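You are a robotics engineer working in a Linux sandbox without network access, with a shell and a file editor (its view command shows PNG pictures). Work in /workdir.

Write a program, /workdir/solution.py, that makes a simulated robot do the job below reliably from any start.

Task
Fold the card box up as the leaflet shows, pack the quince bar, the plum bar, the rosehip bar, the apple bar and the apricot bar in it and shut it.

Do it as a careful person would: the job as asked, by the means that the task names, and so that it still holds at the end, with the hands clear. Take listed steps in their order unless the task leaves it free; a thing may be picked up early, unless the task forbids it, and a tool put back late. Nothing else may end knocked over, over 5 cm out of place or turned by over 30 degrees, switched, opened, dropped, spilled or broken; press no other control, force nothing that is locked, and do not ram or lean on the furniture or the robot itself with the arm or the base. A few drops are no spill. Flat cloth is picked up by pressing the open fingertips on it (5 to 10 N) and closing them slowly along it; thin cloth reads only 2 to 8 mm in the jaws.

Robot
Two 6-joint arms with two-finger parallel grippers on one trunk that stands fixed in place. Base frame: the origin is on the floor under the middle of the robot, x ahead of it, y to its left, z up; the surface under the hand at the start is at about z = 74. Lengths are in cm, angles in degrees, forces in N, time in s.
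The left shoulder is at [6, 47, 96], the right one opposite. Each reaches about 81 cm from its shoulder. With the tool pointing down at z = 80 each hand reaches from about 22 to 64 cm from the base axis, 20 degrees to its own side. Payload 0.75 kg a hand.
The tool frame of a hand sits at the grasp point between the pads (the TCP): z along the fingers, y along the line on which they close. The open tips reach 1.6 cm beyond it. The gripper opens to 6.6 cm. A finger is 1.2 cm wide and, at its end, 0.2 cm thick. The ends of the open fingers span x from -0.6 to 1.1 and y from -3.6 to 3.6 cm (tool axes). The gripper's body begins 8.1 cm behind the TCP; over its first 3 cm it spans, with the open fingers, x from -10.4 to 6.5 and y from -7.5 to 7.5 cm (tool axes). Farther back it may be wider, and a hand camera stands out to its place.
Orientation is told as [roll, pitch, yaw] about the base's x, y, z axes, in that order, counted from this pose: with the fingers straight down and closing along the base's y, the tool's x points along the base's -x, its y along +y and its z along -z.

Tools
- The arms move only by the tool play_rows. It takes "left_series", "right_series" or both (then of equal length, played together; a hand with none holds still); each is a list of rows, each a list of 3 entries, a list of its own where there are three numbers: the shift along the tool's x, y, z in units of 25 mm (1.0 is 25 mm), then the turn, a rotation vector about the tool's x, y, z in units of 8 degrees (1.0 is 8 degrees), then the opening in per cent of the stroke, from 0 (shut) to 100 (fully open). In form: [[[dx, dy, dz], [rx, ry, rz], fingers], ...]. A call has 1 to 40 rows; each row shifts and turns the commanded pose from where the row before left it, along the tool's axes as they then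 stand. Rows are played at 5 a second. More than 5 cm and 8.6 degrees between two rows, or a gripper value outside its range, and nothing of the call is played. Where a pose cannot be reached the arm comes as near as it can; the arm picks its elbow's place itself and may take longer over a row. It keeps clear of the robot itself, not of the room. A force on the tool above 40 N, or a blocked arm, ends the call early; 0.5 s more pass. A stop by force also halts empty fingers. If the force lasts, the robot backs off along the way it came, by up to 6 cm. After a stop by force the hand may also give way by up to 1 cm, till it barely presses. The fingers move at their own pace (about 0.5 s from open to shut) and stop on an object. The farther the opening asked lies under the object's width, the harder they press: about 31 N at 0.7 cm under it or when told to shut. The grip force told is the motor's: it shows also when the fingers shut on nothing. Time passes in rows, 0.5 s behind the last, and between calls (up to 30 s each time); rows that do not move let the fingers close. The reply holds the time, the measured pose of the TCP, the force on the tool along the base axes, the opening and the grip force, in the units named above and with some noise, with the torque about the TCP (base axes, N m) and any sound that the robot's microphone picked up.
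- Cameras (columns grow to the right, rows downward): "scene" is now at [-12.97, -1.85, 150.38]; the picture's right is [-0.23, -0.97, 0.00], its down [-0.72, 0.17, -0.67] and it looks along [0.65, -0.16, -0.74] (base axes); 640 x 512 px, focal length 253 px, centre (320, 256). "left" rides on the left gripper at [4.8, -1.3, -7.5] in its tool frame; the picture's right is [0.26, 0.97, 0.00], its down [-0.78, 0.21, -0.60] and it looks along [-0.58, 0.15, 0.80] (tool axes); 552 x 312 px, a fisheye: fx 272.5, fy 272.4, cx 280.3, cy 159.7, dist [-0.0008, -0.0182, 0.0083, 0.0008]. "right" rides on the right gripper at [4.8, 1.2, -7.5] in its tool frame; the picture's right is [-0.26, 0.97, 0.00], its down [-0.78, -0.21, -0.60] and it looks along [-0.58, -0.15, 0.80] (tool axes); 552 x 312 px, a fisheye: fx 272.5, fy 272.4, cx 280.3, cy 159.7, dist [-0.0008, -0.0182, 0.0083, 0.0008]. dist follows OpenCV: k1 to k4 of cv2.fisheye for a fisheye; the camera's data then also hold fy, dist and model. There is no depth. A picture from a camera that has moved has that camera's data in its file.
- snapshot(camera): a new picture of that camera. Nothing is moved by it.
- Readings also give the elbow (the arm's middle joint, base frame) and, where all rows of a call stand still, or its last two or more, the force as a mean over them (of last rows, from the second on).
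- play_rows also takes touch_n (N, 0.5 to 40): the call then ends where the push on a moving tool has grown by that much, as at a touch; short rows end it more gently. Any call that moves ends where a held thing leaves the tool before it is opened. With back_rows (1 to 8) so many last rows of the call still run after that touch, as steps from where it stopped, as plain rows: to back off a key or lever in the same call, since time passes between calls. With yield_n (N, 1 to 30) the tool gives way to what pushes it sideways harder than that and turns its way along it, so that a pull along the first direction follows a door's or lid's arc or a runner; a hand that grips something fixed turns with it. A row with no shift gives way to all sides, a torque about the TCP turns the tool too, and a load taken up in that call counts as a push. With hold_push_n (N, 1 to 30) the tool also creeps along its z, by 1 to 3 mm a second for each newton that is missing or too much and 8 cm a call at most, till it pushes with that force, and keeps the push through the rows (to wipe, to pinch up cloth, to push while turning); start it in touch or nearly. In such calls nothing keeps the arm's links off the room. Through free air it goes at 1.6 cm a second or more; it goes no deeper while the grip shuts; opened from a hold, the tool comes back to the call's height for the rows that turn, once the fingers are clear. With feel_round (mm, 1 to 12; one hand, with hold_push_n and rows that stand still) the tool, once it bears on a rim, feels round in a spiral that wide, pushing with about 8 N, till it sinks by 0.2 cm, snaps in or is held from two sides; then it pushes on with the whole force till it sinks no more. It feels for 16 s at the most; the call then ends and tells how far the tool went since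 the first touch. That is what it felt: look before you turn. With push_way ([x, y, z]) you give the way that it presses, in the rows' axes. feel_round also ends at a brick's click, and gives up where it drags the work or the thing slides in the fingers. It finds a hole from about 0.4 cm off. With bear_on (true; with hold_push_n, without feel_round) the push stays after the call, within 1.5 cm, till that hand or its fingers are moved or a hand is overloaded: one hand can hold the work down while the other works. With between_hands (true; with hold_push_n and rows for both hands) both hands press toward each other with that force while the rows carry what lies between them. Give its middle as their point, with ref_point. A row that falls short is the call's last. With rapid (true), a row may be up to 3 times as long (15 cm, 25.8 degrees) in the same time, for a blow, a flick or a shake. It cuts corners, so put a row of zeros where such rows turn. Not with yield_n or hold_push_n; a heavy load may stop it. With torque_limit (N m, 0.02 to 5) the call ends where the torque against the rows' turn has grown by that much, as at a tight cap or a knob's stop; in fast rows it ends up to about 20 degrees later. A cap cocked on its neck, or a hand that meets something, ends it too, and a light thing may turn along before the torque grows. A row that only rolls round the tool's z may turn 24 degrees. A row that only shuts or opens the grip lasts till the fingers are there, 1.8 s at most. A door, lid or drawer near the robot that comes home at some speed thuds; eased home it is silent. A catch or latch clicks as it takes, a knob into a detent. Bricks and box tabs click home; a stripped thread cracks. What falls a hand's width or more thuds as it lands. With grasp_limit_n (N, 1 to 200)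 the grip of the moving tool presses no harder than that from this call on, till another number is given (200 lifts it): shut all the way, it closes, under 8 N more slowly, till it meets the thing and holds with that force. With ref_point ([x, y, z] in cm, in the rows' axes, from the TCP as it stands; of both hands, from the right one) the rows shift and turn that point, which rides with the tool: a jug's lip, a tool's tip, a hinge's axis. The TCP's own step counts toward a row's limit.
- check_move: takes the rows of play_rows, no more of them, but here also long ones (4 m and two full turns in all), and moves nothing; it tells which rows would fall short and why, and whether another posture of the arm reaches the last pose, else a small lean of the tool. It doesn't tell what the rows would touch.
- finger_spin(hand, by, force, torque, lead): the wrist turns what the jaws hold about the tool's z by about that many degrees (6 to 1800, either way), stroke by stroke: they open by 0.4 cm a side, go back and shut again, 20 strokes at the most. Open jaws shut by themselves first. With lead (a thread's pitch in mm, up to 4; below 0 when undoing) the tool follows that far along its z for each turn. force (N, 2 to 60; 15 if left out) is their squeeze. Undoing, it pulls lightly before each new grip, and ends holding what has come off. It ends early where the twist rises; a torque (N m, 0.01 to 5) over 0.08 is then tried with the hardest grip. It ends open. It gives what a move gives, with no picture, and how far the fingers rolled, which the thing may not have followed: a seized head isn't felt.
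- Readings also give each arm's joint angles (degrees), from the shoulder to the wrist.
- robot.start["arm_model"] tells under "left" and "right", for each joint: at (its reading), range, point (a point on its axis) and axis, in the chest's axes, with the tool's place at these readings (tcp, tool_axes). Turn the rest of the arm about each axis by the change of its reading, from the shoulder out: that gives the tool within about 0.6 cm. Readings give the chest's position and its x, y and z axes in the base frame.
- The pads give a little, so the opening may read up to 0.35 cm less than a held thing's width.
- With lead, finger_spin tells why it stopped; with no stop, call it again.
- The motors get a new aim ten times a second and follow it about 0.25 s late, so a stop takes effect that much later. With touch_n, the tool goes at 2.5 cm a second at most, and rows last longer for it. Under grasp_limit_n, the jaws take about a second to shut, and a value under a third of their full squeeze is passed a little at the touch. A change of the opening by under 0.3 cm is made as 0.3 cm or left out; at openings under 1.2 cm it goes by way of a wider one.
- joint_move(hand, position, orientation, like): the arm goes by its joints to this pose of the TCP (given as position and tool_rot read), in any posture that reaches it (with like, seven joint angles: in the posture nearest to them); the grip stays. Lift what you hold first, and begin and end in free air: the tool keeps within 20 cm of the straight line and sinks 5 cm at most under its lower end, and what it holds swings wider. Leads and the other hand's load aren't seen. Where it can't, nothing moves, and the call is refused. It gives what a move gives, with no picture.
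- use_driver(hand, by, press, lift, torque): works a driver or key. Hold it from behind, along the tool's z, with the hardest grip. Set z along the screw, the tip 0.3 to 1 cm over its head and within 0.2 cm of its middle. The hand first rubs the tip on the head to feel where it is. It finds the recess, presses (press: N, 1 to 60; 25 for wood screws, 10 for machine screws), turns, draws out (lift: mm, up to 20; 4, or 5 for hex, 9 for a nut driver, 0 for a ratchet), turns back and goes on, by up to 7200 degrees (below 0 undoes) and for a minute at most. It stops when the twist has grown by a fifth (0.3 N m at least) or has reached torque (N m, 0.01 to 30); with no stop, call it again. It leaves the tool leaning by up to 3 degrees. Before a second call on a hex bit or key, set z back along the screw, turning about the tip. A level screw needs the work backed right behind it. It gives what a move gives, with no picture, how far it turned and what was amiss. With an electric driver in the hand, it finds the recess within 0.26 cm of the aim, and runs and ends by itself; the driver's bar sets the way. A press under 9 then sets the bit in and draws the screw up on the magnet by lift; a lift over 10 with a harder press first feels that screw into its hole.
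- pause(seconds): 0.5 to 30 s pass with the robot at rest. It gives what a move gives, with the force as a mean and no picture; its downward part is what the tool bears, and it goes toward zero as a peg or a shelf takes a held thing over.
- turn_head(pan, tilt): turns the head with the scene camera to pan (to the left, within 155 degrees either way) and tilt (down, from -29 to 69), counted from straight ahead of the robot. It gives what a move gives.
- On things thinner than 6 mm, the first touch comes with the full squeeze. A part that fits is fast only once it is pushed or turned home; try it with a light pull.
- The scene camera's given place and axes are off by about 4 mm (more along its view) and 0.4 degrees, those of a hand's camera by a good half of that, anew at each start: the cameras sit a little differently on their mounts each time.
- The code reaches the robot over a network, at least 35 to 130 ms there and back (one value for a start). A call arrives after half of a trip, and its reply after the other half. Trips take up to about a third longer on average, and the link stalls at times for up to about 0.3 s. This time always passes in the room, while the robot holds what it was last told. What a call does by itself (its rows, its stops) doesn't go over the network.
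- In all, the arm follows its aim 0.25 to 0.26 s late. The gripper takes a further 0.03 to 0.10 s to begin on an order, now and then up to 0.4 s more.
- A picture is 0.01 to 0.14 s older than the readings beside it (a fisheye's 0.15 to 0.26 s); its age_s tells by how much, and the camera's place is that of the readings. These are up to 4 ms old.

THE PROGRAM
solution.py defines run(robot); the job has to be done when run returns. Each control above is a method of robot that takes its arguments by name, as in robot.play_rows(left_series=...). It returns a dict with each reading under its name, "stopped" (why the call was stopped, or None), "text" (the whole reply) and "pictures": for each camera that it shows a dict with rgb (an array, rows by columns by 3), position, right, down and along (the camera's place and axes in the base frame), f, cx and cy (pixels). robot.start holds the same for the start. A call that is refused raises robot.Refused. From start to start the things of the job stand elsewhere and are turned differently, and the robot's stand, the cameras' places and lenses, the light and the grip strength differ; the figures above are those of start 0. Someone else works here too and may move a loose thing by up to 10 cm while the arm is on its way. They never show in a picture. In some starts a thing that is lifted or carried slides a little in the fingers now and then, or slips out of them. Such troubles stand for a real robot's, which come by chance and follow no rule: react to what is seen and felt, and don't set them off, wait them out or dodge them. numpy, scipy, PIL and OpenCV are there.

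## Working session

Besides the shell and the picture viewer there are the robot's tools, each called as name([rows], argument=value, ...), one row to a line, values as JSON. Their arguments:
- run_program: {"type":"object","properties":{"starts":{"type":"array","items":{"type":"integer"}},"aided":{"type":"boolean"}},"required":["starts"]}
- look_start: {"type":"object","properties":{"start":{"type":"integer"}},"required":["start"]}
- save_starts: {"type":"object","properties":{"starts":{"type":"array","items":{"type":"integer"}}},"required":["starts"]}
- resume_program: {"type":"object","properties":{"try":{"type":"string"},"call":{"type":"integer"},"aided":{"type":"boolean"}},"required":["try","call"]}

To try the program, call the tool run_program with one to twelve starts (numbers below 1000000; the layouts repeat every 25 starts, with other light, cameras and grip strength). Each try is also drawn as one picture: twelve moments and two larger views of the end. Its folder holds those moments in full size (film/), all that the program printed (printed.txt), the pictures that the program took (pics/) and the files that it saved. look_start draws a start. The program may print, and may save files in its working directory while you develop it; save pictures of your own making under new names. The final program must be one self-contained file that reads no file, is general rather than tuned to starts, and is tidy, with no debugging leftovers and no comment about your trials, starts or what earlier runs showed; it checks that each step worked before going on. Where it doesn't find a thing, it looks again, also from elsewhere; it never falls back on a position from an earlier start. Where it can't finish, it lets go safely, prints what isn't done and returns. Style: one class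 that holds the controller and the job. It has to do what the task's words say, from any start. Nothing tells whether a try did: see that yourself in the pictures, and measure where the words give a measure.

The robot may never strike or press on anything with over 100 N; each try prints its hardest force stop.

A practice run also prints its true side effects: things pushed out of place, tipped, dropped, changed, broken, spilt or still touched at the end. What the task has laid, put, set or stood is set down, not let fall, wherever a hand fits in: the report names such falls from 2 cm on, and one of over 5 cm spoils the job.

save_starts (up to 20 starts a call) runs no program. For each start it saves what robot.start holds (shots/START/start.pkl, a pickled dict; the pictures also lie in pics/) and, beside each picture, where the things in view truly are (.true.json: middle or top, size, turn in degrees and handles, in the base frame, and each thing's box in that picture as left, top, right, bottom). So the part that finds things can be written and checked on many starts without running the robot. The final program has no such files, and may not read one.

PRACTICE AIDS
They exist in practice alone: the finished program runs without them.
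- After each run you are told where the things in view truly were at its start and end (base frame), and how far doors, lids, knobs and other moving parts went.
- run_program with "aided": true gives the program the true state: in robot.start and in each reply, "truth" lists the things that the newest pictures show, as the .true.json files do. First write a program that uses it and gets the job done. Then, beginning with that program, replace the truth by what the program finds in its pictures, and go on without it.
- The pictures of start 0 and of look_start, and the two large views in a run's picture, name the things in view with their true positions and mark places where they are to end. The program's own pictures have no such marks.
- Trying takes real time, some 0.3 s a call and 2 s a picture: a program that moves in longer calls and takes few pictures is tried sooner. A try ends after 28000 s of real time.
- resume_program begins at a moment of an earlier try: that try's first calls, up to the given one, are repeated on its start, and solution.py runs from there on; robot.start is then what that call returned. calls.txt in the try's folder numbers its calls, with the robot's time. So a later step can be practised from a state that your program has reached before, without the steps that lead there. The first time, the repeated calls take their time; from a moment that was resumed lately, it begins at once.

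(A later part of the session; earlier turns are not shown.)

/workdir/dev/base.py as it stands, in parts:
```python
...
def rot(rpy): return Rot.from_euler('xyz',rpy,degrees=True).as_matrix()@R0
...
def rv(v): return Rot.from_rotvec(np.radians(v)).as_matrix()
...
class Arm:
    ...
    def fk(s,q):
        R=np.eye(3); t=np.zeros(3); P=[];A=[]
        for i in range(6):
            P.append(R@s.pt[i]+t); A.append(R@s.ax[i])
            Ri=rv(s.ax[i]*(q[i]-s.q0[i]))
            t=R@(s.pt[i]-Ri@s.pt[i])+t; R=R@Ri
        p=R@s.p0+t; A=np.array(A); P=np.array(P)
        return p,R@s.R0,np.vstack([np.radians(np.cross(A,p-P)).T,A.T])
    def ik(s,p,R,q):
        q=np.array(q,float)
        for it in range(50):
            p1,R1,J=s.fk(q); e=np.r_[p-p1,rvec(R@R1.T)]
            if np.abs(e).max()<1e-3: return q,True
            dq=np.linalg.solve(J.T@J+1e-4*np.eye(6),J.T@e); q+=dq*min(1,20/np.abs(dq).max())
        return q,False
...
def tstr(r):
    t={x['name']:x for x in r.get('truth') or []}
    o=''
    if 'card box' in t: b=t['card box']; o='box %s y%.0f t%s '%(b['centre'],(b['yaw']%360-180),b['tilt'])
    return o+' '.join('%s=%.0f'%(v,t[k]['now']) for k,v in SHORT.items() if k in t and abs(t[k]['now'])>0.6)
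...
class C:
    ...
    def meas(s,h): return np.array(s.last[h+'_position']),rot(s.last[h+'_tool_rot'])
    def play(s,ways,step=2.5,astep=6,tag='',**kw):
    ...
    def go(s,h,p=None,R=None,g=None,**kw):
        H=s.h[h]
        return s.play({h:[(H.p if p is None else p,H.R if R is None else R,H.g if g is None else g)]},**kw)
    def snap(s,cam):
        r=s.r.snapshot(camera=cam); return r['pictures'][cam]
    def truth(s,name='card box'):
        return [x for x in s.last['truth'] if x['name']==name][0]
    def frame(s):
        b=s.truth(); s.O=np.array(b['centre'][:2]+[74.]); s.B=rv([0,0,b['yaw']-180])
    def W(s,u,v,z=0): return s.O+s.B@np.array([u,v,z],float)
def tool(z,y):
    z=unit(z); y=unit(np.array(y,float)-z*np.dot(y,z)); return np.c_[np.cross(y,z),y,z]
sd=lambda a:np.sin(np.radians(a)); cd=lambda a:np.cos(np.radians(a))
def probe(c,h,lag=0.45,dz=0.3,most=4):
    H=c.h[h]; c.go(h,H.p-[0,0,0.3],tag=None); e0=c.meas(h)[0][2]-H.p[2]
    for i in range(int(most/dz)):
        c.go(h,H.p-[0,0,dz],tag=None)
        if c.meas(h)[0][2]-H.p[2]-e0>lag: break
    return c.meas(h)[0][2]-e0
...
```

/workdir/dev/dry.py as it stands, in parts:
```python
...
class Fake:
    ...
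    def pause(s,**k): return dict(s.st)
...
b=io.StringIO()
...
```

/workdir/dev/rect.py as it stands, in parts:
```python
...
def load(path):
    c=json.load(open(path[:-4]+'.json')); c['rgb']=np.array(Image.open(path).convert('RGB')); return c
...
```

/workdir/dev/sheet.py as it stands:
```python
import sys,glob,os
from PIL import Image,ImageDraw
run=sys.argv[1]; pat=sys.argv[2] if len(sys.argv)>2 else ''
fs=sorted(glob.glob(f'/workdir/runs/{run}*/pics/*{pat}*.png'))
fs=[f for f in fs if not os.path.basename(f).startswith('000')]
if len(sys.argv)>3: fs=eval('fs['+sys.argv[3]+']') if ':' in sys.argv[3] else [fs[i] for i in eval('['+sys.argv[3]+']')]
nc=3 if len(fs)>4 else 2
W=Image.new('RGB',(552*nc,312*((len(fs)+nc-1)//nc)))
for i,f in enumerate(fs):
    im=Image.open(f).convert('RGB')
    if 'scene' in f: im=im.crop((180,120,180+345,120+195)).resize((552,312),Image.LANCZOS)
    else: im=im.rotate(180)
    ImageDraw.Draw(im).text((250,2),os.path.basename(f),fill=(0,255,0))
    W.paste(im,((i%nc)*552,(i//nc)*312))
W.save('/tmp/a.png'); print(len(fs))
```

View /tmp/a.png

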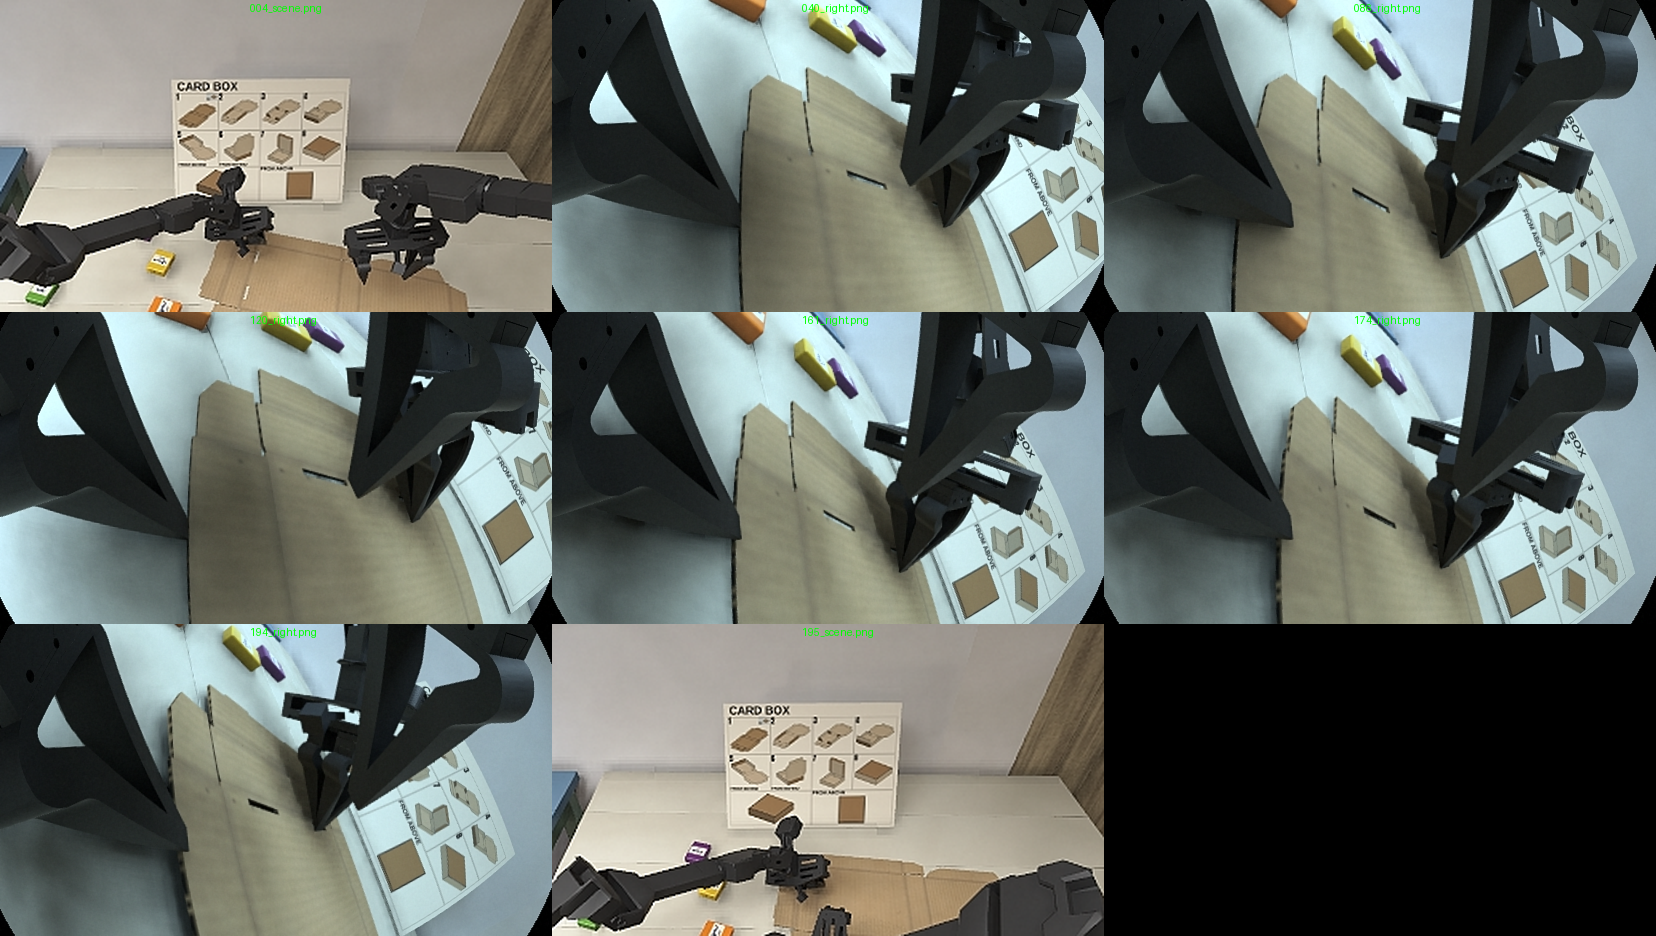

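View /workdir/runs/019_start6/film.png

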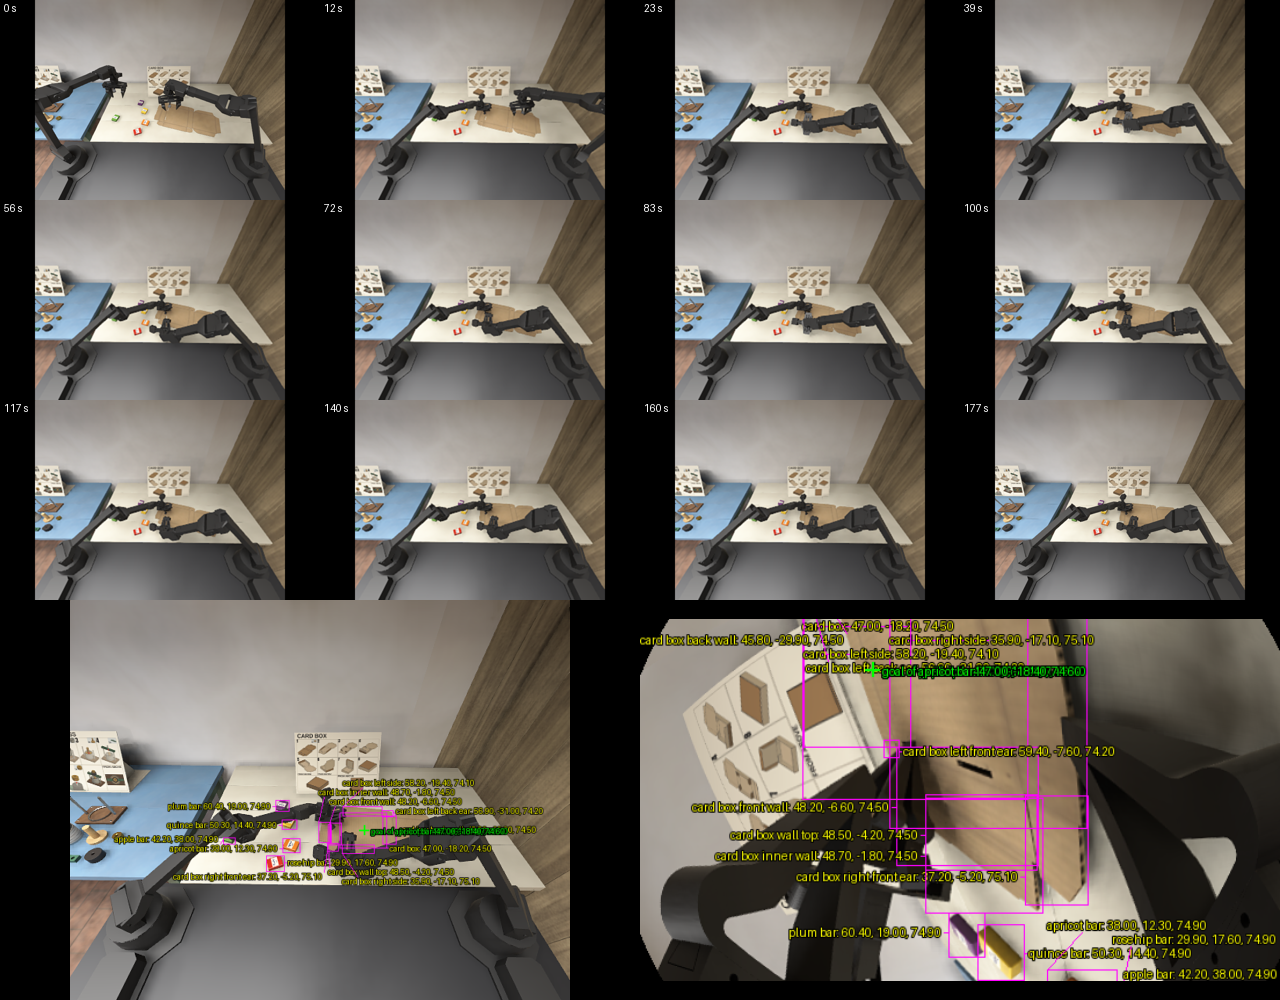

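```bash
cd /workdir; cat > dev/e6.py <<'EOF'
def main(robot):
    c=C(robot); c.frame(); W=c.W; B=c.B; h='right'; H=c.h[h]
    c.go('left',[32,25,100],tag=None)
    Rf=lambda th:B@tool([sd(th),0,-cd(th)],[-1,0,0])
    tB=lambda w:np.array([0.25,w/2+.1,1.6]); tA=lambda w:np.array([0.25,-w/2-.1,1.6])
    v=-2; uB=-14.3; uA=uB+6.8
    R=Rf(10); c.go(h,W(uB,v,4)-R@tB(6.6),R,100,tag=None); c.snap('scene'); c.go(h,W(uB,v,1.5)-R@tB(6.6),step=1,tag=None)
    probe(c,h,1.6,0.4); p,Rm=c.meas(h); zB=(p+Rm@tB(6.6))[2]
    c.go(h,W(uB,v,2.5)-R@tB(6.6),tag=None)
    R=Rf(-10); c.go(h,W(uA,v,2.5)-R@tA(6.6),R,tag=None); c.go(h,W(uA,v,1.7)-R@tA(6.6),step=1,tag=None)
    probe(c,h,1.6,0.4); p,Rm=c.meas(h); zA=(p+Rm@tA(6.6))[2]
    th0=np.degrees((zA-zB)/6.8); print('zA zB',zA,zB,'th0',th0)
    c.go(h,W(uA,v,2.5)-R@tA(6.6),tag=None)
    ang=lambda:c.truth('card box right side')['now']
    def st(tag):
        p,Rm=c.meas(h); w=c.last[h+'_gripper_width']; a=B.T@(p+Rm@tA(w)-c.O); b=B.T@(p+Rm@tB(w)-c.O)
        print(len(robot.log)-1,tag,'A %.2f %.2f B %.2f %.2f w%.2f f%.0f'%(a[0],a[2]+74-zA,b[0],b[2]+74-zB,w,c.last[h+'_finger_force']),'Fz%.0f'%c.last[h+'_ft_force'][2],tstr(c.last))
    z=zA-74; R=Rf(th0)
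    c.go(h,W(uA,v,z+1)-R@tA(6.6),R,tag=None); c.go(h,W(uA,v,z-1.8)-R@tA(6.6),step=0.5,tag=None); st('press')
    for i in range(2):
        p,Rm=c.meas(h); d=(Rm@(tA(6.6)-tB(6.6)))[2]-(zA-zB); th0-=np.degrees(d/6.8); R=Rf(th0)
        c.go(h,W(uA,v,z-1.8)-R@tA(6.6),R,tag=None); st('level')
    c.snap(h)
    c.go(h,g=70,tag=None,grasp_limit_n=10); st('close')
    c.go(h,g=40,tag=None); st('close'); c.snap(h)
    for th in (2,4,7,10,14,18,22,26):
        w=c.last[h+'_gripper_width']; R=Rf(th0-th)
        c.go(h,W(uA,v,z-1.8)-R@tA(w),R,0,astep=2,tag=None); st('roll%d'%th)
        if th in(7,18): c.snap(h)
    c.snap(h); c.snap('scene')
EOF
cat dev/base.py dev/e6.py > solution.py; sed -i 's/def probe(c,h,lag=0.45,dz=0.3,most=4):/def probe(c,h,lag=0.45,dz=0.3,most=4):\n    if DRY: most=1/' dev/base.py; cat dev/base.py dev/e6.py > solution.py; python3 dev/dry.py 6
```

```text
dry ok 15 lines
```

run_program(starts=[6], aided=true)

```text
start 6: the program ran to its end; ended at 41 s after 46 calls; force stops 4, the hardest at 42 N; side effects: lt box right side is still touched; picture: runs/020_start6/film.png
truly, at the start (base frame, cm): card box middle [45.7, -14.3, 74.1], turned 165.0 degrees; quince bar middle [50.3, 14.4, 74.9], turned 70.0 degrees; card box inside top [45.6, -14.4, 74.3], turned 165.0 degrees; plum bar middle [60.4, 19.0, 74.9], turned 74.0 degrees; rosehip bar middle [29.9, 17.6, 74.9], turned 21.0 degrees; apple bar middle [42.2, 38.0, 74.9], turned 73.0 degrees; apricot bar middle [38.0, 12.3, 74.9], turned -17.0 degrees; card box right side middle [34.8, -11.4, 74.1], turned to 0.0 degrees (shut 90.0, open 0.0); card box right front ear middle [37.9, 0.1, 74.1], turned to 0.0 degrees (shut 90.0, open 0.0); card box front wall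 middle [48.7, -2.9, 74.1], turned to -0.0 degrees (shut 90.0, open 0.0); card box wall top middle [49.3, -0.6, 74.1], turned to 0.0 degrees (shut 90.0, open 0.0); card box right back ear middle [31.9, -22.7, 74.1], turned to 0.0 degrees (shut 90.0, open 0.0); card box inner wall middle [49.9, 1.6, 74.1], turned to 0.0 degrees (shut 90.0, open 0.0); card box back wall middle [42.7, -25.6, 74.1], turned to -0.0 degrees (shut 90.0, open 0.0); card box left side middle [56.5, -17.2, 74.1], turned to 0.0 degrees (shut 90.0, open 0.0); card box left front ear middle [59.6, -5.7, 74.1], turned to 0.0 degrees (shut 90.0, open 0.0)
truly, at the end (base frame, cm): card box middle [50.4, -13.9, 74.2], turned 162.0 degrees; quince bar middle [50.3, 14.4, 74.9], turned 70.0 degrees; card box inside top [50.3, -14.0, 74.3], turned 162.0 degrees; plum bar middle [60.4, 19.0, 74.9], turned 74.0 degrees; rosehip bar middle [29.9, 17.6, 74.9], turned 21.0 degrees; apple bar middle [42.2, 38.0, 74.9], turned 73.0 degrees; apricot bar middle [38.0, 12.3, 74.9], turned -17.0 degrees; card box right side middle [39.7, -10.4, 74.1], turned to -0.1 degrees (shut 90.0, open 0.0); card box right back ear middle [36.1, -21.5, 74.2], turned to 1.3 degrees (shut 90.0, open 0.0); card box right front ear middle [43.4, 0.9, 74.2], turned to 0.1 degrees (shut 90.0, open 0.0); card box back wall middle [46.7, -25.0, 74.1], turned to 0.0 degrees (shut 90.0, open 0.0); card box front wall middle [54.0, -2.7, 74.2], turned to 0.0 degrees (shut 90.0, open 0.0); card box wall top middle [54.7, -0.5, 74.2], turned to 0.0 degrees (shut 90.0, open 0.0); card box right lid wing middle [33.4, -32.7, 74.1], turned to 0.0 degrees (shut 90.0, open 0.0); card box inner wall middle [55.5, 1.8, 74.2], turned to 0.0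 degrees (shut 90.0, open 0.0); card box left side middle [61.0, -17.4, 74.2], turned to 0.0 degrees (shut 90.0, open 0.0)
truly, parts that move: card box right side turns from 90 (shut) to 0 (open) degrees: 0 at the start, -0.1 to 0 on the way, -0.1 at the end; card box right front ear turns from 90 (shut) to 0 (open) degrees: 0 at the start, 0 to 0.1 on the way, 0.1 at the end; card box front wall turns from 90 (shut) to 0 (open) degrees: -0 at the start, -0 to -0 on the way, 0 at the end; card box wall top turns from 90 (shut) to 0 (open) degrees: 0 at the start, 0 to 0 on the way, 0 at the end; card box right back ear turns from 90 (shut) to 0 (open) degrees: 0 at the start, 0 to 1.3 on the way, 1.3 at the end; card box inner wall turns from 90 (shut) to 0 (open) degrees: 0 at the start, 0 to 0 on the way, 0 at the end; card box back wall turns from 90 (shut) to 0 (open) degrees: -0 at the start, -0 to 0.1 on the way, 0 at the end; card box left side turns from 90 (shut) to 0 (open) degrees: 0 at the start, 0 to 0 on the way, 0 at the end
12 None  r e[0.  0.  1.8] F[0 1 4] box [45.7, -14.3, 74.1] y-15 t0  stopped in row 1 (right hand): the force on the tool passed its limit at 40 N (the readings are from after the stop); the commanded pose is now the measured one
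zA zB 74.49685564500611 74.17829606359612 th0 2.684135226212695
28 None  r e[-0.1 -0.1  1.9] F[2 2 3] box [45.9, -14.1, 74.2] y-15 t0  stopped in row 6 (right hand): the force on the tool passed its limit at 42 N (the readings are from after the stop); the commanded pose is now the measured one
28 press A -7.54 0.14 B -14.32 0.15 w6.59 f0 Fz3 box [45.9, -14.1, 74.2] y-15 t0 
29 None  r e[-0.1 -0.1  1.9] F[1 1 2] box [45.9, -14.1, 74.2] y-15 t0  stopped in row 1 (right hand): the force on the tool passed its limit at 42 N (the readings are from after the stop); the commanded pose is now the measured one
29 level A -7.55 0.15 B -14.33 0.14 w6.59 f0 Fz2 box [45.9, -14.1, 74.2] y-15 t0 
30 None  r e[-0.1 -0.1  1.9] F[1 2 3] box [45.9, -14.1, 74.2] y-15 t0  stopped in row 1 (right hand): the force on the tool passed its limit at 42 N (the readings are from after the stop); the commanded pose is now the measured one
30 level A -7.56 0.16 B -14.34 0.13 w6.59 f0 Fz3 box [45.9, -14.1, 74.2] y-15 t0 
32 close A -8.32 0.21 B -13.51 0.26 w5.00 f0 Fz3 box [46.3, -14.2, 74.2] y-15 t0 
33 close A -9.46 0.16 B -12.29 0.33 w2.63 f0 Fz4 box [47.4, -14.5, 74.2] y-17 t0 
35 roll2 A -9.56 0.02 B -9.83 0.33 w0.07 f4 Fz25 box [49.7, -14.0, 74.2] y-18 t0 RB=1
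36 roll4 A -9.01 0.02 B -9.25 0.35 w0.04 f4 Fz24 box [50.3, -13.9, 74.2] y-18 t0 RB=1
37 roll7 A -8.98 0.05 B -9.22 0.39 w0.04 f3 Fz24 box [50.4, -13.9, 74.2] y-18 t0 RB=1
39 roll10 A -8.88 0.08 B -9.08 0.43 w0.00 f0 Fz22 box [50.4, -13.9, 74.2] y-18 t0 RB=1
40 roll14 A -8.83 0.13 B -9.02 0.49 w0.00 f0 Fz22 box [50.4, -13.9, 74.2] y-18 t0 RB=1
41 roll18 A -8.77 0.17 B -8.96 0.54 w0.00 f0 Fz22 box [50.4, -13.9, 74.2] y-18 t0 RB=1
43 roll22 A -8.75 0.21 B -8.94 0.59 w0.00 f0 Fz22 box [50.4, -13.9, 74.2] y-18 t0 RB=1
44 roll26 A -8.70 0.25 B -8.88 0.65 w0.00 f0 Fz21 box [50.4, -13.9, 74.2] y-18 t0 RB=1
```

```bash
cd /workdir; cat > dev/fitk.py <<'EOF'
import sys,glob,pickle,numpy as np
exec(open('/workdir/dev/base.py').read())
X=[];Y=[]
for d in sorted(glob.glob('/workdir/runs/0*'))[-8:]:
    try: L=pickle.load(open(glob.glob(d+'/**/log.pkl',recursive=True)[0],'rb'))
    except Exception as e: continue
    st=L[0][2]
    for h in('left','right'):
        A=Arm(st['arm_model'][h],np.array([0,0,96.])); qc=A.q0.copy(); p,R,_=A.fk(qc); x=[];y=[]
        for name,kw,r in L[1:]:
            if name=='joint_move' or r.get('stopped') or 'out of reach' in r.get('text',''): break
            for row in kw.get(h+'_series',[]):
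                p=p+R@np.array(row[0])*2.5; R=R@rv(np.array(row[1])*8); qc,_=A.ik(p,R,qc)
            if name!='play_rows' or h+'_series' not in kw: continue
            pm=np.array(r[h+'_position']); Rm=rot(r[h+'_tool_rot']); q,_=A.ik(pm,Rm,qc); J=A.fk(q)[2]
            F=np.array(r[h+'_ft_force']); T=np.array(r[h+'_ft_torque'])
            tau=np.degrees(J[:3].T@F)/100+J[3:].T@T
            x.append(q-qc); y.append(tau)
        if len(x)>15:
            x=np.array(x);y=np.array(y); o=[np.polyfit(x[:,j],y[:,j],1) for j in range(6)]
            print(d[-11:],h[0],len(x),'K',np.array([a[0] for a in o]),'b',np.array([a[1] for a in o]),'res',np.array([np.std(y[:,j]-np.polyval(o[j],x[:,j])) for j in range(6)]))
EOF
python3 dev/fitk.py
```

```text
015_start13 r 151 K [2.12 1.17 3.33 0.18 1.91 0.19] b [-0.23 -1.93 -0.24 -0.44 -2.15  0.1 ] res [0.61 1.1  1.37 0.32 1.69 0.08]
016_start13 r 86 K [2.15 1.18 4.35 0.4  3.31 0.22] b [ 0.05 -1.77 -0.59 -0.82 -2.03  0.15] res [0.68 1.12 1.11 0.38 1.47 0.09]
017_start17 r 25 K [0.15 4.38 0.16 0.64 2.08 0.27] b [ 0.17  0.83  1.09 -0.23  0.86  0.05] res [0.38 1.08 2.48 0.19 1.1  0.06]
018_start17 r 25 K [1.9  4.54 2.56 0.26 1.78 0.18] b [-0.17  0.7   1.42 -0.12  0.39  0.04] res [0.51 1.03 1.89 0.21 1.3  0.05]
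/019_start6 r 143 K [1.13 1.83 3.98 0.92 4.25 0.14] b [-0.15  0.29  1.55  0.44 -1.14 -0.  ] res [1.25 0.86 1.31 0.48 1.61 0.07]
```

```bash
cd /workdir; cat > dev/lag.py <<'EOF'
import sys,glob,pickle,numpy as np
exec(open('/workdir/dev/base.py').read())
L=pickle.load(open(glob.glob('/workdir/runs/'+sys.argv[1]+'*/**/log.pkl',recursive=True)[0],'rb')); h=sys.argv[2]; idx=eval(sys.argv[3])
st=L[0][2]
A=Arm(st['arm_model'][h],np.array([0,0,96.])); qc=A.q0.copy(); p,R,_=A.fk(qc)
for i,(name,kw,r) in enumerate(L):
    if i==0: continue
    for row in kw.get(h+'_series',[]):
        p=p+R@np.array(row[0])*2.5; R=R@rv(np.array(row[1])*8); qc,_=A.ik(p,R,qc)
    if h+'_position' not in r: continue
    pm=np.array(r[h+'_position']); Rm=rot(r[h+'_tool_rot']); q,_=A.ik(pm,Rm,qc); J=A.fk(q)[2]
    F=np.array(r[h+'_ft_force']); T=np.array(r[h+'_ft_torque'])
    tau=np.degrees(J[:3].T@F)/100+J[3:].T@T
    if i in idx: print(i,'dq',q-qc,'tau',tau,'F',F,'T',T)
    if r.get('stopped'): p,R,qc=pm,Rm,q
EOF
python3 dev/lag.py 019 right "[20,22,24,26,28,135,137,139,141,143,153,154,155,156,163,164]"; python3 dev/lag.py 019 left "[5,8,10,12,14,16,18,153,154,163,164]"
```

```text
20 dq [-0.3  -0.65  0.41 -0.15  0.05 -0.21] tau [-1.06 -0.72  1.74  0.21  1.61 -0.04] F [-2.4 -6.9  4.5] T [-0.11  0.11 -0.05]
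22 dq [-0.29 -0.48  0.29 -0.12  0.33 -0.39] tau [-1.63 -0.22  2.81  0.37  2.21 -0.03] F [-3.1 -9.8  4.7] T [-0.14  0.08 -0.07]
24 dq [-0.27 -0.6   0.33 -0.1   0.35 -0.52] tau [-1.17 -0.17  2.65  0.42  1.97 -0.06] F [-3.5 -8.9  4.4] T [-0.12  0.09 -0.03]
26 dq [-0.22 -0.89  0.43 -0.12  0.5  -0.66] tau [-0.89 -1.9   2.66  0.41  2.44 -0.18] F [ -5.5 -11.3   9.3] T [-0.05  0.29  0.13]
28 dq [ 0.25  0.59  0.23 -0.52  0.37  0.47] tau [-0.42  2.27  2.66  0.71  0.9   0.07] F [-2.8 -4.9 -2.5] T [-0.05 -0.1  -0.1 ]
135 dq [ 0.95 -0.4   0.11  0.23  0.5   0.02] tau [-0.91 -0.19  2.93  1.19  2.1   0.14] F [ -5.7 -10.1   5. ] T [ 0.    0.1  -0.25]
137 dq [ 1.44 -0.74 -0.01  0.24  0.49  0.16] tau [ 0.84 -2.1   1.51  0.76  1.77 -0.06] F [-7.5 -6.9  8.4] T [-0.15  0.25 -0.16]
139 dq [ 2.02 -0.95 -0.18  0.78  0.88 -0.39] tau [ 0.99 -2.33  3.21  1.52  2.75 -0.  ] F [-12.1 -12.8  11.5] T [-0.03  0.38 -0.14]
141 dq [ 2.02  0.47 -0.6   0.5   0.59 -0.42] tau [ 3.63 -0.51 -0.8   0.44 -1.04 -0.07] F [-5.8  4.5  0.4] T [-0.05  0.3  -0.04]
143 dq [ 1.7   0.82 -1.04 -0.18  0.19 -0.01] tau [ 2.65  1.15 -1.2   0.04 -2.01 -0.01] F [-1.   6.9 -5.2] T [0.19 0.1  0.2 ]
153 dq [ 1.77  1.33 -0.77  0.36 -0.02 -0.36] tau [ 3.8   2.77 -2.31 -0.26 -3.31 -0.15] F [  0.7  13.4 -11.1] T [-0.13  0.08  0.06]
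154 dq [-1.62  0.68 -0.74 -0.69  0.21 -0.34] tau [-0.72  1.97 -1.71 -1.02 -1.7  -0.23] F [ 8.3  6.6 -8.2] T [-0.07 -0.04  0.29]
155 dq [ 2.23 -0.21  0.55  1.16  0.08  0.16] tau [1.11 2.16 4.6  2.23 1.03 0.06] F [-11.3  -8.8   0.4] T [-0.07  0.26 -0.25]
156 dq [-1.9   0.98 -0.91 -0.27  0.27 -0.74] tau [-0.84  2.85 -1.65 -0.92 -2.   -0.18] F [  9.2   7.5 -10.7] T [-0.1  -0.08  0.2 ]
163 dq [ 2.28  0.06 -0.09  1.81  0.14 -0.72] tau [0.98 2.26 4.75 2.12 1.04 0.1 ] F [-11.7  -8.9   0.2] T [ 0.05  0.19 -0.15]
164 dq [-2.02  1.77 -1.46  0.21  0.69 -0.78] tau [-0.89  3.43 -1.65 -0.74 -2.16 -0.08] F [  9.5   8.4 -12.4] T [-0.17 -0.11 -0.02]
5 dq [-0.32  0.22 -0.57 -1.73  1.26  1.46] tau [ 2.19 -0.47  2.5   0.13  2.22  0.06] F [-13.5  11.5   5.6] T [0.1  0.14 0.  ]
8 dq [-0.33  0.05 -0.64 -1.52  1.26  1.33] tau [ 1.54 -1.08  2.09  0.12  2.02  0.08] F [-12.7  12.    6.6] T [ 0.09  0.18 -0.01]
10 dq [-0.33 -0.2  -0.95 -1.62  1.19  1.49] tau [ 0.73 -2.92  0.76  0.15  1.46  0.09] F [-10.9  11.6   8.8] T [0.1 0.2 0. ]
12 dq [-0.27 -0.56 -1.15 -1.8   1.08  1.76] tau [ 1.33 -5.09 -0.7   0.32  1.03  0.08] F [-10.8  10.2  11.5] T [ 0.09  0.2  -0.02]
14 dq [-0.28 -0.7  -1.62 -1.38  0.92  1.5 ] tau [ 0.75 -6.71 -1.76  0.44  0.65  0.14] F [-9.9 10.5 13.6] T [ 0.    0.28 -0.06]
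16 dq [-0.28 -1.31 -1.28 -1.16  0.59  1.3 ] tau [ 0.19 -7.98 -3.05  0.44 -0.03  0.11] F [-6.9  8.1 14.3] T [ 0.02  0.26 -0.07]
18 dq [-0.26 -1.25 -1.66 -1.    0.3   1.18] tau [ 0.88 -8.04 -3.32  0.57 -0.16  0.15] F [-6.9  6.5 13.9] T [-0.07  0.23 -0.03]
153 dq [-0.16 -1.1  -2.11 -1.02  0.03  1.18] tau [-0.2  -8.67 -5.09  0.59 -1.52  0.17] F [ 0.1  0.1 11.9] T [-0.18  0.06  0.1 ]
154 dq [ 0.15 -1.14 -2.17 -1.    0.16  1.12] tau [ 0.37 -8.18 -4.83  0.57 -1.44  0.12] F [-0.6 -0.3 11.1] T [-0.24 -0.05  0.1 ]
163 dq [-0.6  -1.14 -2.01 -0.84 -0.1   0.77] tau [-1.03 -8.02 -4.85  0.37 -1.54  0.06] F [ 1.9  0.  10.8] T [-0.05  0.08 -0.02]
164 dq [ 0.58 -1.13 -2.14 -1.04  0.24  1.17] tau [ 1.26 -8.15 -4.7   0.64 -1.12  0.11] F [-1.6 -0.8 11.4] T [-0.12  0.1   0.  ]
```

```bash
cd /workdir; cat > dev/e6.py <<'EOF'
def main(robot):
    c=C(robot); c.frame(); W=c.W; B=c.B; h='right'; H=c.h[h]
    c.go('left',[32,25,100],tag=None)
    Rf=lambda th:B@tool([sd(th),0,-cd(th)],[-1,0,0])
    tB=lambda w:np.array([0.25,w/2+.1,1.6]); tA=lambda w:np.array([0.25,-w/2-.1,1.6])
    v=-2; uB=-14.0; uA=uB+6.8
    R=Rf(10); c.go(h,W(uB,v,4)-R@tB(6.6),R,100,tag=None); c.snap('scene'); c.go(h,W(uB,v,1.5)-R@tB(6.6),step=1,tag=None)
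    probe(c,h,0.7,0.3); p,Rm=c.meas(h); zB=(p+Rm@tB(6.6))[2]
    c.go(h,W(uB,v,2.5)-R@tB(6.6),tag=None)
    R=Rf(-10); c.go(h,W(uA,v,2.5)-R@tA(6.6),R,tag=None); c.go(h,W(uA,v,1.7)-R@tA(6.6),step=1,tag=None)
    probe(c,h,0.7,0.3); p,Rm=c.meas(h); zA=(p+Rm@tA(6.6))[2]
    th0=np.degrees((zA-zB)/6.8); print('zA zB',zA,zB,'th0',th0)
    c.go(h,W(uA,v,2.5)-R@tA(6.6),tag=None)
    def st(tag):
        p,Rm=c.meas(h); w=c.last[h+'_gripper_width']; a=B.T@(p+Rm@tA(w)-c.O); b=B.T@(p+Rm@tB(w)-c.O)
        print(len(robot.log)-1,tag,'A %.2f %.2f B %.2f %.2f w%.2f f%.0f'%(a[0],a[2]+74-zA,b[0],b[2]+74-zB,w,c.last[h+'_finger_force']),'Fz%.0f'%c.last[h+'_ft_force'][2],tstr(c.last))
    z=zA-74; th0-=0.5; R=Rf(th0); D=1.1
    c.go(h,W(uA,v,z+1)-R@tA(6.6),R,tag=None); c.go(h,W(uA,v,z-D)-R@tA(6.6),step=0.3,tag=None); st('press')
    for i in range(2):
        p,Rm=c.meas(h); d=(Rm@(tA(6.6)-tB(6.6)))[2]-(zA-zB)+0.06; th0-=np.degrees(d/6.8); R=Rf(th0)
        c.go(h,W(uA,v,z-D)-R@tA(6.6),R,tag=None); st('level')
    c.snap(h); g=100
    for i in range(6):
        g-=5; c.go(h,g=g,tag=None); st('close')
        if c.last[h+'_finger_force']>7: break
    c.snap(h); w=c.last[h+'_gripper_width']; PA=H.p+H.R@tA(w)
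    for th in (2,4,7,10,14,18,22,26):
        R=Rf(th0-th); w=c.last[h+'_gripper_width']
        if c.last[h+'_finger_force']<9: g-=5
        c.go(h,PA-R@tA(w),R,g,astep=2,tag=None); st('roll%d'%th)
        if th in(7,18): c.snap(h)
    c.snap(h); c.snap('scene')
EOF
cat dev/base.py dev/e6.py > solution.py; python3 dev/dry.py 6
```

```text
dry ok 19 lines
```

run_program(starts=[6], aided=true)

```text
start 6: the program ran to its end; ended at 42 s after 42 calls; force stops 0; side effects: lt box is still touched; picture: runs/021_start6/film.png
truly, at the start (base frame, cm): card box middle [45.7, -14.3, 74.1], turned 165.0 degrees; quince bar middle [50.3, 14.4, 74.9], turned 70.0 degrees; card box inside top [45.6, -14.4, 74.3], turned 165.0 degrees; plum bar middle [60.4, 19.0, 74.9], turned 74.0 degrees; rosehip bar middle [29.9, 17.6, 74.9], turned 21.0 degrees; apple bar middle [42.2, 38.0, 74.9], turned 73.0 degrees; apricot bar middle [38.0, 12.3, 74.9], turned -17.0 degrees; card box right side middle [34.8, -11.4, 74.1], turned to 0.0 degrees (shut 90.0, open 0.0); card box right front ear middle [37.9, 0.1, 74.1], turned to 0.0 degrees (shut 90.0, open 0.0); card box front wall middle [48.7, -2.9, 74.1], turned to -0.0 degrees (shut 90.0, open 0.0); card box wall top middle [49.3, -0.6, 74.1], turned to 0.0 degrees (shut 90.0, open 0.0); card box right back ear middle [31.9, -22.7, 74.1], turned to 0.0 degrees (shut 90.0, open 0.0); card box inner wall middle [49.9, 1.6, 74.1], turned to 0.0 degrees (shut 90.0, open 0.0); card box back wall middle [42.7, -25.6, 74.1], turned to -0.0 degrees (shut 90.0, open 0.0); card box left side middle [56.5, -17.2, 74.1], turned to 0.0 degrees (shut 90.0, open 0.0); card box left front ear middle [59.6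, -5.7, 74.1], turned to 0.0 degrees (shut 90.0, open 0.0)
truly, at the end (base frame, cm): card box middle [46.0, -13.9, 74.1], turned 165.0 degrees; quince bar middle [50.3, 14.4, 74.9], turned 70.0 degrees; card box inside top [46.0, -14.1, 74.3], turned 165.0 degrees; plum bar middle [60.4, 19.0, 74.9], turned 74.0 degrees; rosehip bar middle [29.9, 17.6, 74.9], turned 21.0 degrees; apple bar middle [42.2, 38.0, 74.9], turned 73.0 degrees; apricot bar middle [38.0, 12.3, 74.9], turned -17.0 degrees; card box right side middle [35.2, -11.0, 74.2], turned to 0.8 degrees (shut 90.0, open 0.0); card box right back ear middle [32.2, -22.3, 74.2], turned to 0.6 degrees (shut 90.0, open 0.0); card box back wall middle [43.0, -25.3, 74.2], turned to 0.0 degrees (shut 90.0, open 0.0); card box right front ear middle [38.3, 0.5, 74.2], turned to 0.0 degrees (shut 90.0, open 0.0); card box front wall middle [49.0, -2.6, 74.2], turned to 0.0 degrees (shut 90.0, open 0.0); card box wall top middle [49.7, -0.3, 74.2], turned to -0.0 degrees (shut 90.0, open 0.0); card box left side middle [56.9, -16.8, 74.2], turned to 0.0 degrees (shut 90.0, open 0.0); card box inner wall middle [50.3, 2.0, 74.2], turned to -0.0 degrees (shut 90.0, open 0.0); card box right lid wing middle [30.1, -33.7, 74.2], turned to 0.0 degrees (shut 90.0, open 0.0)
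truly, parts that move: card box right side turns from 90 (shut) to 0 (open) degrees: 0 at the start, -0.1 to 3.1 on the way, 0.8 at the end; card box right front ear turns from 90 (shut) to 0 (open) degrees: 0 at the start, 0 to 0.1 on the way, 0 at the end; card box front wall turns from 90 (shut) to 0 (open) degrees: -0 at the start, -0 to -0 on the way, 0 at the end; card box wall top turns from 90 (shut) to 0 (open) degrees: 0 at the start, 0 to 0 on the way, -0 at the end; card box right back ear turns from 90 (shut) to 0 (open) degrees: 0 at the start, 0 to 0.6 on the way, 0.6 at the end; card box inner wall turns from 90 (shut) to 0 (open) degrees: 0 at the start, 0 to 0 on the way, -0 at the end; card box back wall turns from 90 (shut) to 0 (open) degrees: -0 at the start, -0 to -0 on the way, 0 at the end; card box left side turns from 90 (shut) to 0 (open) degrees: 0 at the start, 0 to 0 on the way, 0 at the end
zA zB 74.51644909169036 74.44319891016264 th0 0.6171950367802713
24 press A -7.27 -0.13 B -14.06 -0.09 w6.59 f0 Fz19 box [45.7, -14.3, 74.1] y-15 t0 
25 level A -7.13 -0.12 B -13.88 -0.08 w6.55 f0 Fz18 box [45.9, -14.1, 74.1] y-15 t0 
26 level A -7.07 -0.11 B -13.81 -0.07 w6.55 f0 Fz14 box [45.9, -14.0, 74.1] y-15 t0 
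28 close A -7.10 -0.12 B -13.74 -0.08 w6.44 f5 Fz13 box [46.0, -14.0, 74.1] y-15 t0 
29 close A -7.06 -0.10 B -13.63 -0.01 w6.37 f11 Fz13 box [46.0, -13.9, 74.1] y-15 t0 
31 roll2 A -7.16 -0.07 B -13.59 0.20 w6.23 f8 Fz12 box [46.1, -13.9, 74.1] y-15 t0 R=3
32 roll4 A -7.44 -0.04 B -13.25 0.41 w5.62 f0 Fz10 box [46.2, -13.9, 74.1] y-15 t0 R=1
33 roll7 A -7.48 0.00 B -12.93 0.71 w5.29 f0 Fz10 box [46.1, -13.9, 74.1] y-15 t0 R=1
35 roll10 A -7.49 0.05 B -12.51 1.00 w4.90 f0 Fz12 box [46.1, -13.9, 74.1] y-15 t0 R=1
36 roll14 A -7.48 0.11 B -12.08 1.31 w4.54 f0 Fz12 box [46.1, -13.9, 74.1] y-15 t0 R=1
37 roll18 A -7.48 0.19 B -11.65 1.61 w4.18 f0 Fz12 box [46.1, -13.9, 74.1] y-15 t0 R=1
39 roll22 A -7.46 0.21 B -11.19 1.77 w3.82 f0 Fz10 box [46.1, -13.9, 74.1] y-15 t0 R=1
40 roll26 A -7.49 0.24 B -10.78 1.91 w3.46 f0 Fz13 box [46.0, -13.9, 74.1] y-15 t0 R=1
```

```bash
cd /workdir; cat > dev/ang.py <<'EOF'
import sys,glob,pickle,numpy as np
exec(open('/workdir/dev/base.py').read())
for d in sys.argv[1:]:
    L=pickle.load(open(glob.glob('/workdir/runs/'+d+'*/**/log.pkl',recursive=True)[0],'rb')); last=''
    for i,(n,kw,r) in enumerate(L):
        s=tstr(r); a=s.split(' t',1)[-1]
        if a!=last and '=' in a: print(d,i,s)
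        last=a
EOF
python3 dev/ang.py 011 012 013 014 015 016 | head -70
```

```text
015 60 box [40.5, -12.9, 74.1] y13 t0 Lid=1
015 65 box [40.5, -12.9, 74.1] y13 t0 Lid=2
015 85 box [40.5, -13.0, 74.1] y13 t0 Lid=1
015 89 box [40.5, -13.0, 74.1] y13 t0 Lid=2
015 112 box [40.5, -13.0, 74.1] y13 t0 Lid=1
015 115 box [40.5, -13.0, 74.1] y13 t0 Lid=2
015 117 box [40.5, -13.0, 74.1] y13 t0 Lid=3
015 140 box [40.5, -13.0, 74.1] y13 t0 Lid=1
015 143 box [40.5, -13.0, 74.1] y13 t0 Lid=2
015 145 box [40.5, -13.0, 74.1] y13 t0 Lid=4
015 164 box [40.5, -13.0, 74.1] y13 t0 Lid=1
015 168 box [40.5, -13.0, 74.1] y13 t0 Lid=2
016 39 box [40.3, -12.8, 74.1] y13 t0 Lid=1
016 43 box [40.3, -12.8, 74.1] y13 t0 Lid=2
016 51 box [40.3, -12.8, 74.1] y13 t0 Lid=3
016 78 box [40.4, -12.9, 74.1] y14 t0 Lid=1
016 80 box [40.4, -12.9, 74.1] y14 t0 Lid=2
016 83 box [40.4, -12.9, 74.1] y14 t0 Lid=3
016 86 box [40.4, -12.9, 74.1] y14 t0 Lid=4
016 107 box [40.4, -12.9, 74.1] y13 t0 Lid=1
016 109 box [40.4, -12.9, 74.1] y13 t0 Lid=2
016 113 box [40.4, -12.9, 74.1] y13 t0 Lid=3
016 115 box [40.4, -12.9, 74.1] y13 t0 Lid=4
```

```bash
cd /workdir; python3 - <<'EOF'
s=open('dev/e6.py').read()
s=s[:s.index("    z=zA-74; th0-=0.5")]
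s+='''    z=zA-74; th0-=0.7; R=Rf(th0); D=1.5
    c.go(h,W(uA,v,z+1)-R@tA(6.6),R,tag=None); c.go(h,W(uA,v,z-D)-R@tA(6.6),step=0.3,tag=None); st('press')
    p,Rm=c.meas(h); d=(Rm@(tA(6.6)-tB(6.6)))[2]-(zA-zB)+0.08; th0-=np.degrees(d/6.8); R=Rf(th0)
    c.go(h,W(uA,v,z-D)-R@tA(6.6),R,tag=None); st('level')
    g=100
    for i in range(6):
        g-=5; c.go(h,g=g,tag=None); st('close')
        if c.last[h+'_finger_force']>15: break
    w=c.last[h+'_gripper_width']; PA=H.p+H.R@tA(w)
    way=[]
    for th in (3,7,12,17,22):
        R=Rf(th0-th); w2=w-0.03*th; way.append((PA-R@tA(w2),R,g-th*0.7))
    c.play({h:way},tag=None); st('roll'); c.snap(h); g=H.g
    for i in range(10):
        w=c.last[h+'_gripper_width']; g=max(0,g-9)
        c.go(h,PA-R@tA(w-0.3),R,g,tag=None); st('shut')
    c.snap(h)
    c.go(h,g=60,tag=None); st('open'); robot.pause(seconds=3);  c.go(h,H.p+[0,0,8],tag=None); st('up')
    c.snap(h); c.snap('scene')
'''
open('dev/e6.py','w').write(s)
EOF
cat dev/base.py dev/e6.py > solution.py; python3 dev/dry.py 6
```

```text
dry ok 23 lines
```

run_program(starts=[6], aided=true)

```text
start 6: the program ran to its end; ended at 53 s after 48 calls; force stops 0; side effects: none; picture: runs/022_start6/film.png
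truly, at the start (base frame, cm): card box middle [45.7, -14.3, 74.1], turned 165.0 degrees; quince bar middle [50.3, 14.4, 74.9], turned 70.0 degrees; card box inside top [45.6, -14.4, 74.3], turned 165.0 degrees; plum bar middle [60.4, 19.0, 74.9], turned 74.0 degrees; rosehip bar middle [29.9, 17.6, 74.9], turned 21.0 degrees; apple bar middle [42.2, 38.0, 74.9], turned 73.0 degrees; apricot bar middle [38.0, 12.3, 74.9], turned -17.0 degrees; card box right side middle [34.8, -11.4, 74.1], turned to 0.0 degrees (shut 90.0, open 0.0); card box right front ear middle [37.9, 0.1, 74.1], turned to 0.0 degrees (shut 90.0, open 0.0); card box front wall middle [48.7, -2.9, 74.1], turned to -0.0 degrees (shut 90.0, open 0.0); card box wall top middle [49.3, -0.6, 74.1], turned to 0.0 degrees (shut 90.0, open 0.0); card box right back ear middle [31.9, -22.7, 74.1], turned to 0.0 degrees (shut 90.0, open 0.0); card box inner wall middle [49.9, 1.6, 74.1], turned to 0.0 degrees (shut 90.0, open 0.0); card box back wall middle [42.7, -25.6, 74.1], turned to -0.0 degrees (shut 90.0, open 0.0); card box left side middle [56.5, -17.2, 74.1], turned to 0.0 degrees (shut 90.0, open 0.0); card box left front ear middle [59.6, -5.7, 74.1], turned to 0.0 degrees (shut 90.0, open 0.0)
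truly, at the end (base frame, cm): card box middle [47.7, -13.8, 74.2], turned 166.0 degrees; quince bar middle [50.3, 14.4, 74.9], turned 70.0 degrees; card box inside top [47.7, -14.0, 74.3], turned 166.0 degrees; plum bar middle [60.4, 19.0, 74.9], turned 74.0 degrees; rosehip bar middle [29.9, 17.6, 74.9], turned 21.0 degrees; apple bar middle [42.2, 38.0, 74.9], turned 73.0 degrees; apricot bar middle [38.0, 12.3, 74.9], turned -17.0 degrees; card box right side middle [36.8, -11.1, 74.2], turned to 0.2 degrees (shut 90.0, open 0.0); card box right back ear middle [34.0, -22.4, 74.2], turned to 0.6 degrees (shut 90.0, open 0.0); card box back wall middle [44.9, -25.2, 74.2], turned to 0.0 degrees (shut 90.0, open 0.0); card box right front ear middle [39.8, 0.5, 74.2], turned to 0.7 degrees (shut 90.0, open 0.0); card box front wall middle [50.6, -2.4, 74.2], turned to 0.3 degrees (shut 90.0, open 0.0); card box wall top middle [51.2, -0.1, 74.2], turned to 0.0 degrees (shut 90.0, open 0.0); card box left side middle [58.6, -16.5, 74.2], turned to 0.0 degrees (shut 90.0, open 0.0); card box right lid wing middle [32.1, -33.8, 74.2], turned to 0.0 degrees (shut 90.0, open 0.0); card box inner wall middle [51.7, 2.2, 74.2], turned to 0.0 degrees (shut 90.0, open 0.0)
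truly, parts that move: card box right side turns from 90 (shut) to 0 (open) degrees: 0 at the start, -0.1 to 0.2 on the way, 0.2 at the end; card box right front ear turns from 90 (shut) to 0 (open) degrees: 0 at the start, 0 to 0.7 on the way, 0.7 at the end; card box front wall turns from 90 (shut) to 0 (open) degrees: -0 at the start, -0 to 0.3 on the way, 0.3 at the end; card box wall top turns from 90 (shut) to 0 (open) degrees: 0 at the start, 0 to 0 on the way, 0 at the end; card box right back ear turns from 90 (shut) to 0 (open) degrees: 0 at the start, 0 to 0.6 on the way, 0.6 at the end; card box inner wall turns from 90 (shut) to 0 (open) degrees: 0 at the start, 0 to 0 on the way, 0 at the end; card box back wall turns from 90 (shut) to 0 (open) degrees: -0 at the start, -0 to 0.1 on the way, 0 at the end; card box left side turns from 90 (shut) to 0 (open) degrees: 0 at the start, 0 to 0 on the way, 0 at the end
zA zB 74.49180463554465 74.45319891016263 th0 0.3252860484457674
24 press A -7.14 -0.10 B -13.86 -0.09 w6.52 f0 Fz23 box [46.0, -14.0, 74.1] y-15 t0 
25 level A -6.95 -0.10 B -13.67 -0.01 w6.52 f0 Fz20 box [46.2, -13.7, 74.1] y-15 t0 
26 close A -6.94 -0.10 B -13.66 0.00 w6.52 f0 Fz19 box [46.2, -13.7, 74.1] y-15 t0 
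27 close A -7.04 -0.10 B -13.50 0.01 w6.26 f8 Fz18 box [46.2, -13.7, 74.1] y-15 t0 
28 close A -7.41 -0.09 B -13.19 -0.01 w5.58 f0 Fz18 box [46.6, -13.7, 74.1] y-15 t0 
29 close A -7.41 -0.09 B -13.15 -0.01 w5.54 f7 Fz17 box [46.6, -13.7, 74.1] y-15 t0 
30 close A -7.38 -0.07 B -13.09 0.01 w5.51 f15 Fz16 box [46.6, -13.6, 74.1] y-15 t0 
31 roll A -7.70 0.25 B -11.47 1.77 w3.85 f0 Fz12 box [46.9, -13.7, 74.1] y-15 t0 RF=1
33 shut A -7.88 0.24 B -11.03 1.58 w3.20 f0 Fz17 box [46.8, -13.7, 74.1] y-15 t0 RF=1
34 shut A -7.97 0.24 B -10.52 1.34 w2.56 f0 Fz17 box [46.7, -13.7, 74.1] y-15 t0 RF=1
35 shut A -8.03 0.24 B -10.09 1.12 w2.02 f0 Fz18 box [46.7, -13.7, 74.1] y-15 t0 RF=1
36 shut A -8.07 0.27 B -9.52 0.91 w1.37 f0 Fz18 box [46.6, -13.7, 74.1] y-14 t0 RF=1
37 shut A -8.15 0.26 B -9.00 0.65 w0.72 f0 Fz18 box [46.5, -13.7, 74.1] y-14 t0 RF=1
38 shut A -8.15 0.26 B -9.23 0.76 w0.97 f0 Fz22 box [46.6, -13.7, 74.1] y-14 t0 RF=1
39 shut A -8.20 0.26 B -8.38 0.38 w0.00 f20 Fz8 box [46.4, -13.7, 74.1] y-14 t0 RF=1
40 shut A -8.20 0.23 B -8.39 0.35 w0.00 f20 Fz21 box [46.4, -13.7, 74.1] y-14 t0 RF=1
41 shut A -8.20 0.23 B -8.38 0.35 w0.00 f20 Fz21 box [46.4, -13.7, 74.1] y-14 t0 RF=1
42 shut A -8.19 0.23 B -8.37 0.35 w0.00 f20 Fz21 box [46.4, -13.7, 74.1] y-14 t0 RF=1
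44 open A -7.25 0.21 B -10.76 1.80 w3.64 f0 Fz29 box [47.4, -13.5, 74.1] y-14 t0 RF=1
46 up A -5.61 5.58 B -9.46 7.28 w4.00 f0 Fz-5 box [47.7, -13.8, 74.2] y-14 t0 RF=1
```

```bash
cd /workdir; ls runs/021*/pics runs/020*/pics | grep png; python3 dev/sheet.py 02[01] right
```

```text
000_left.png
000_right.png
000_scene.png
003_scene.png
035_right.png
038_right.png
043_right.png
047_right.png
051_right.png
052_scene.png
000_left.png
000_right.png
000_scene.png
003_scene.png
030_right.png
034_right.png
038_right.png
043_right.png
046_right.png
047_scene.png
10
```

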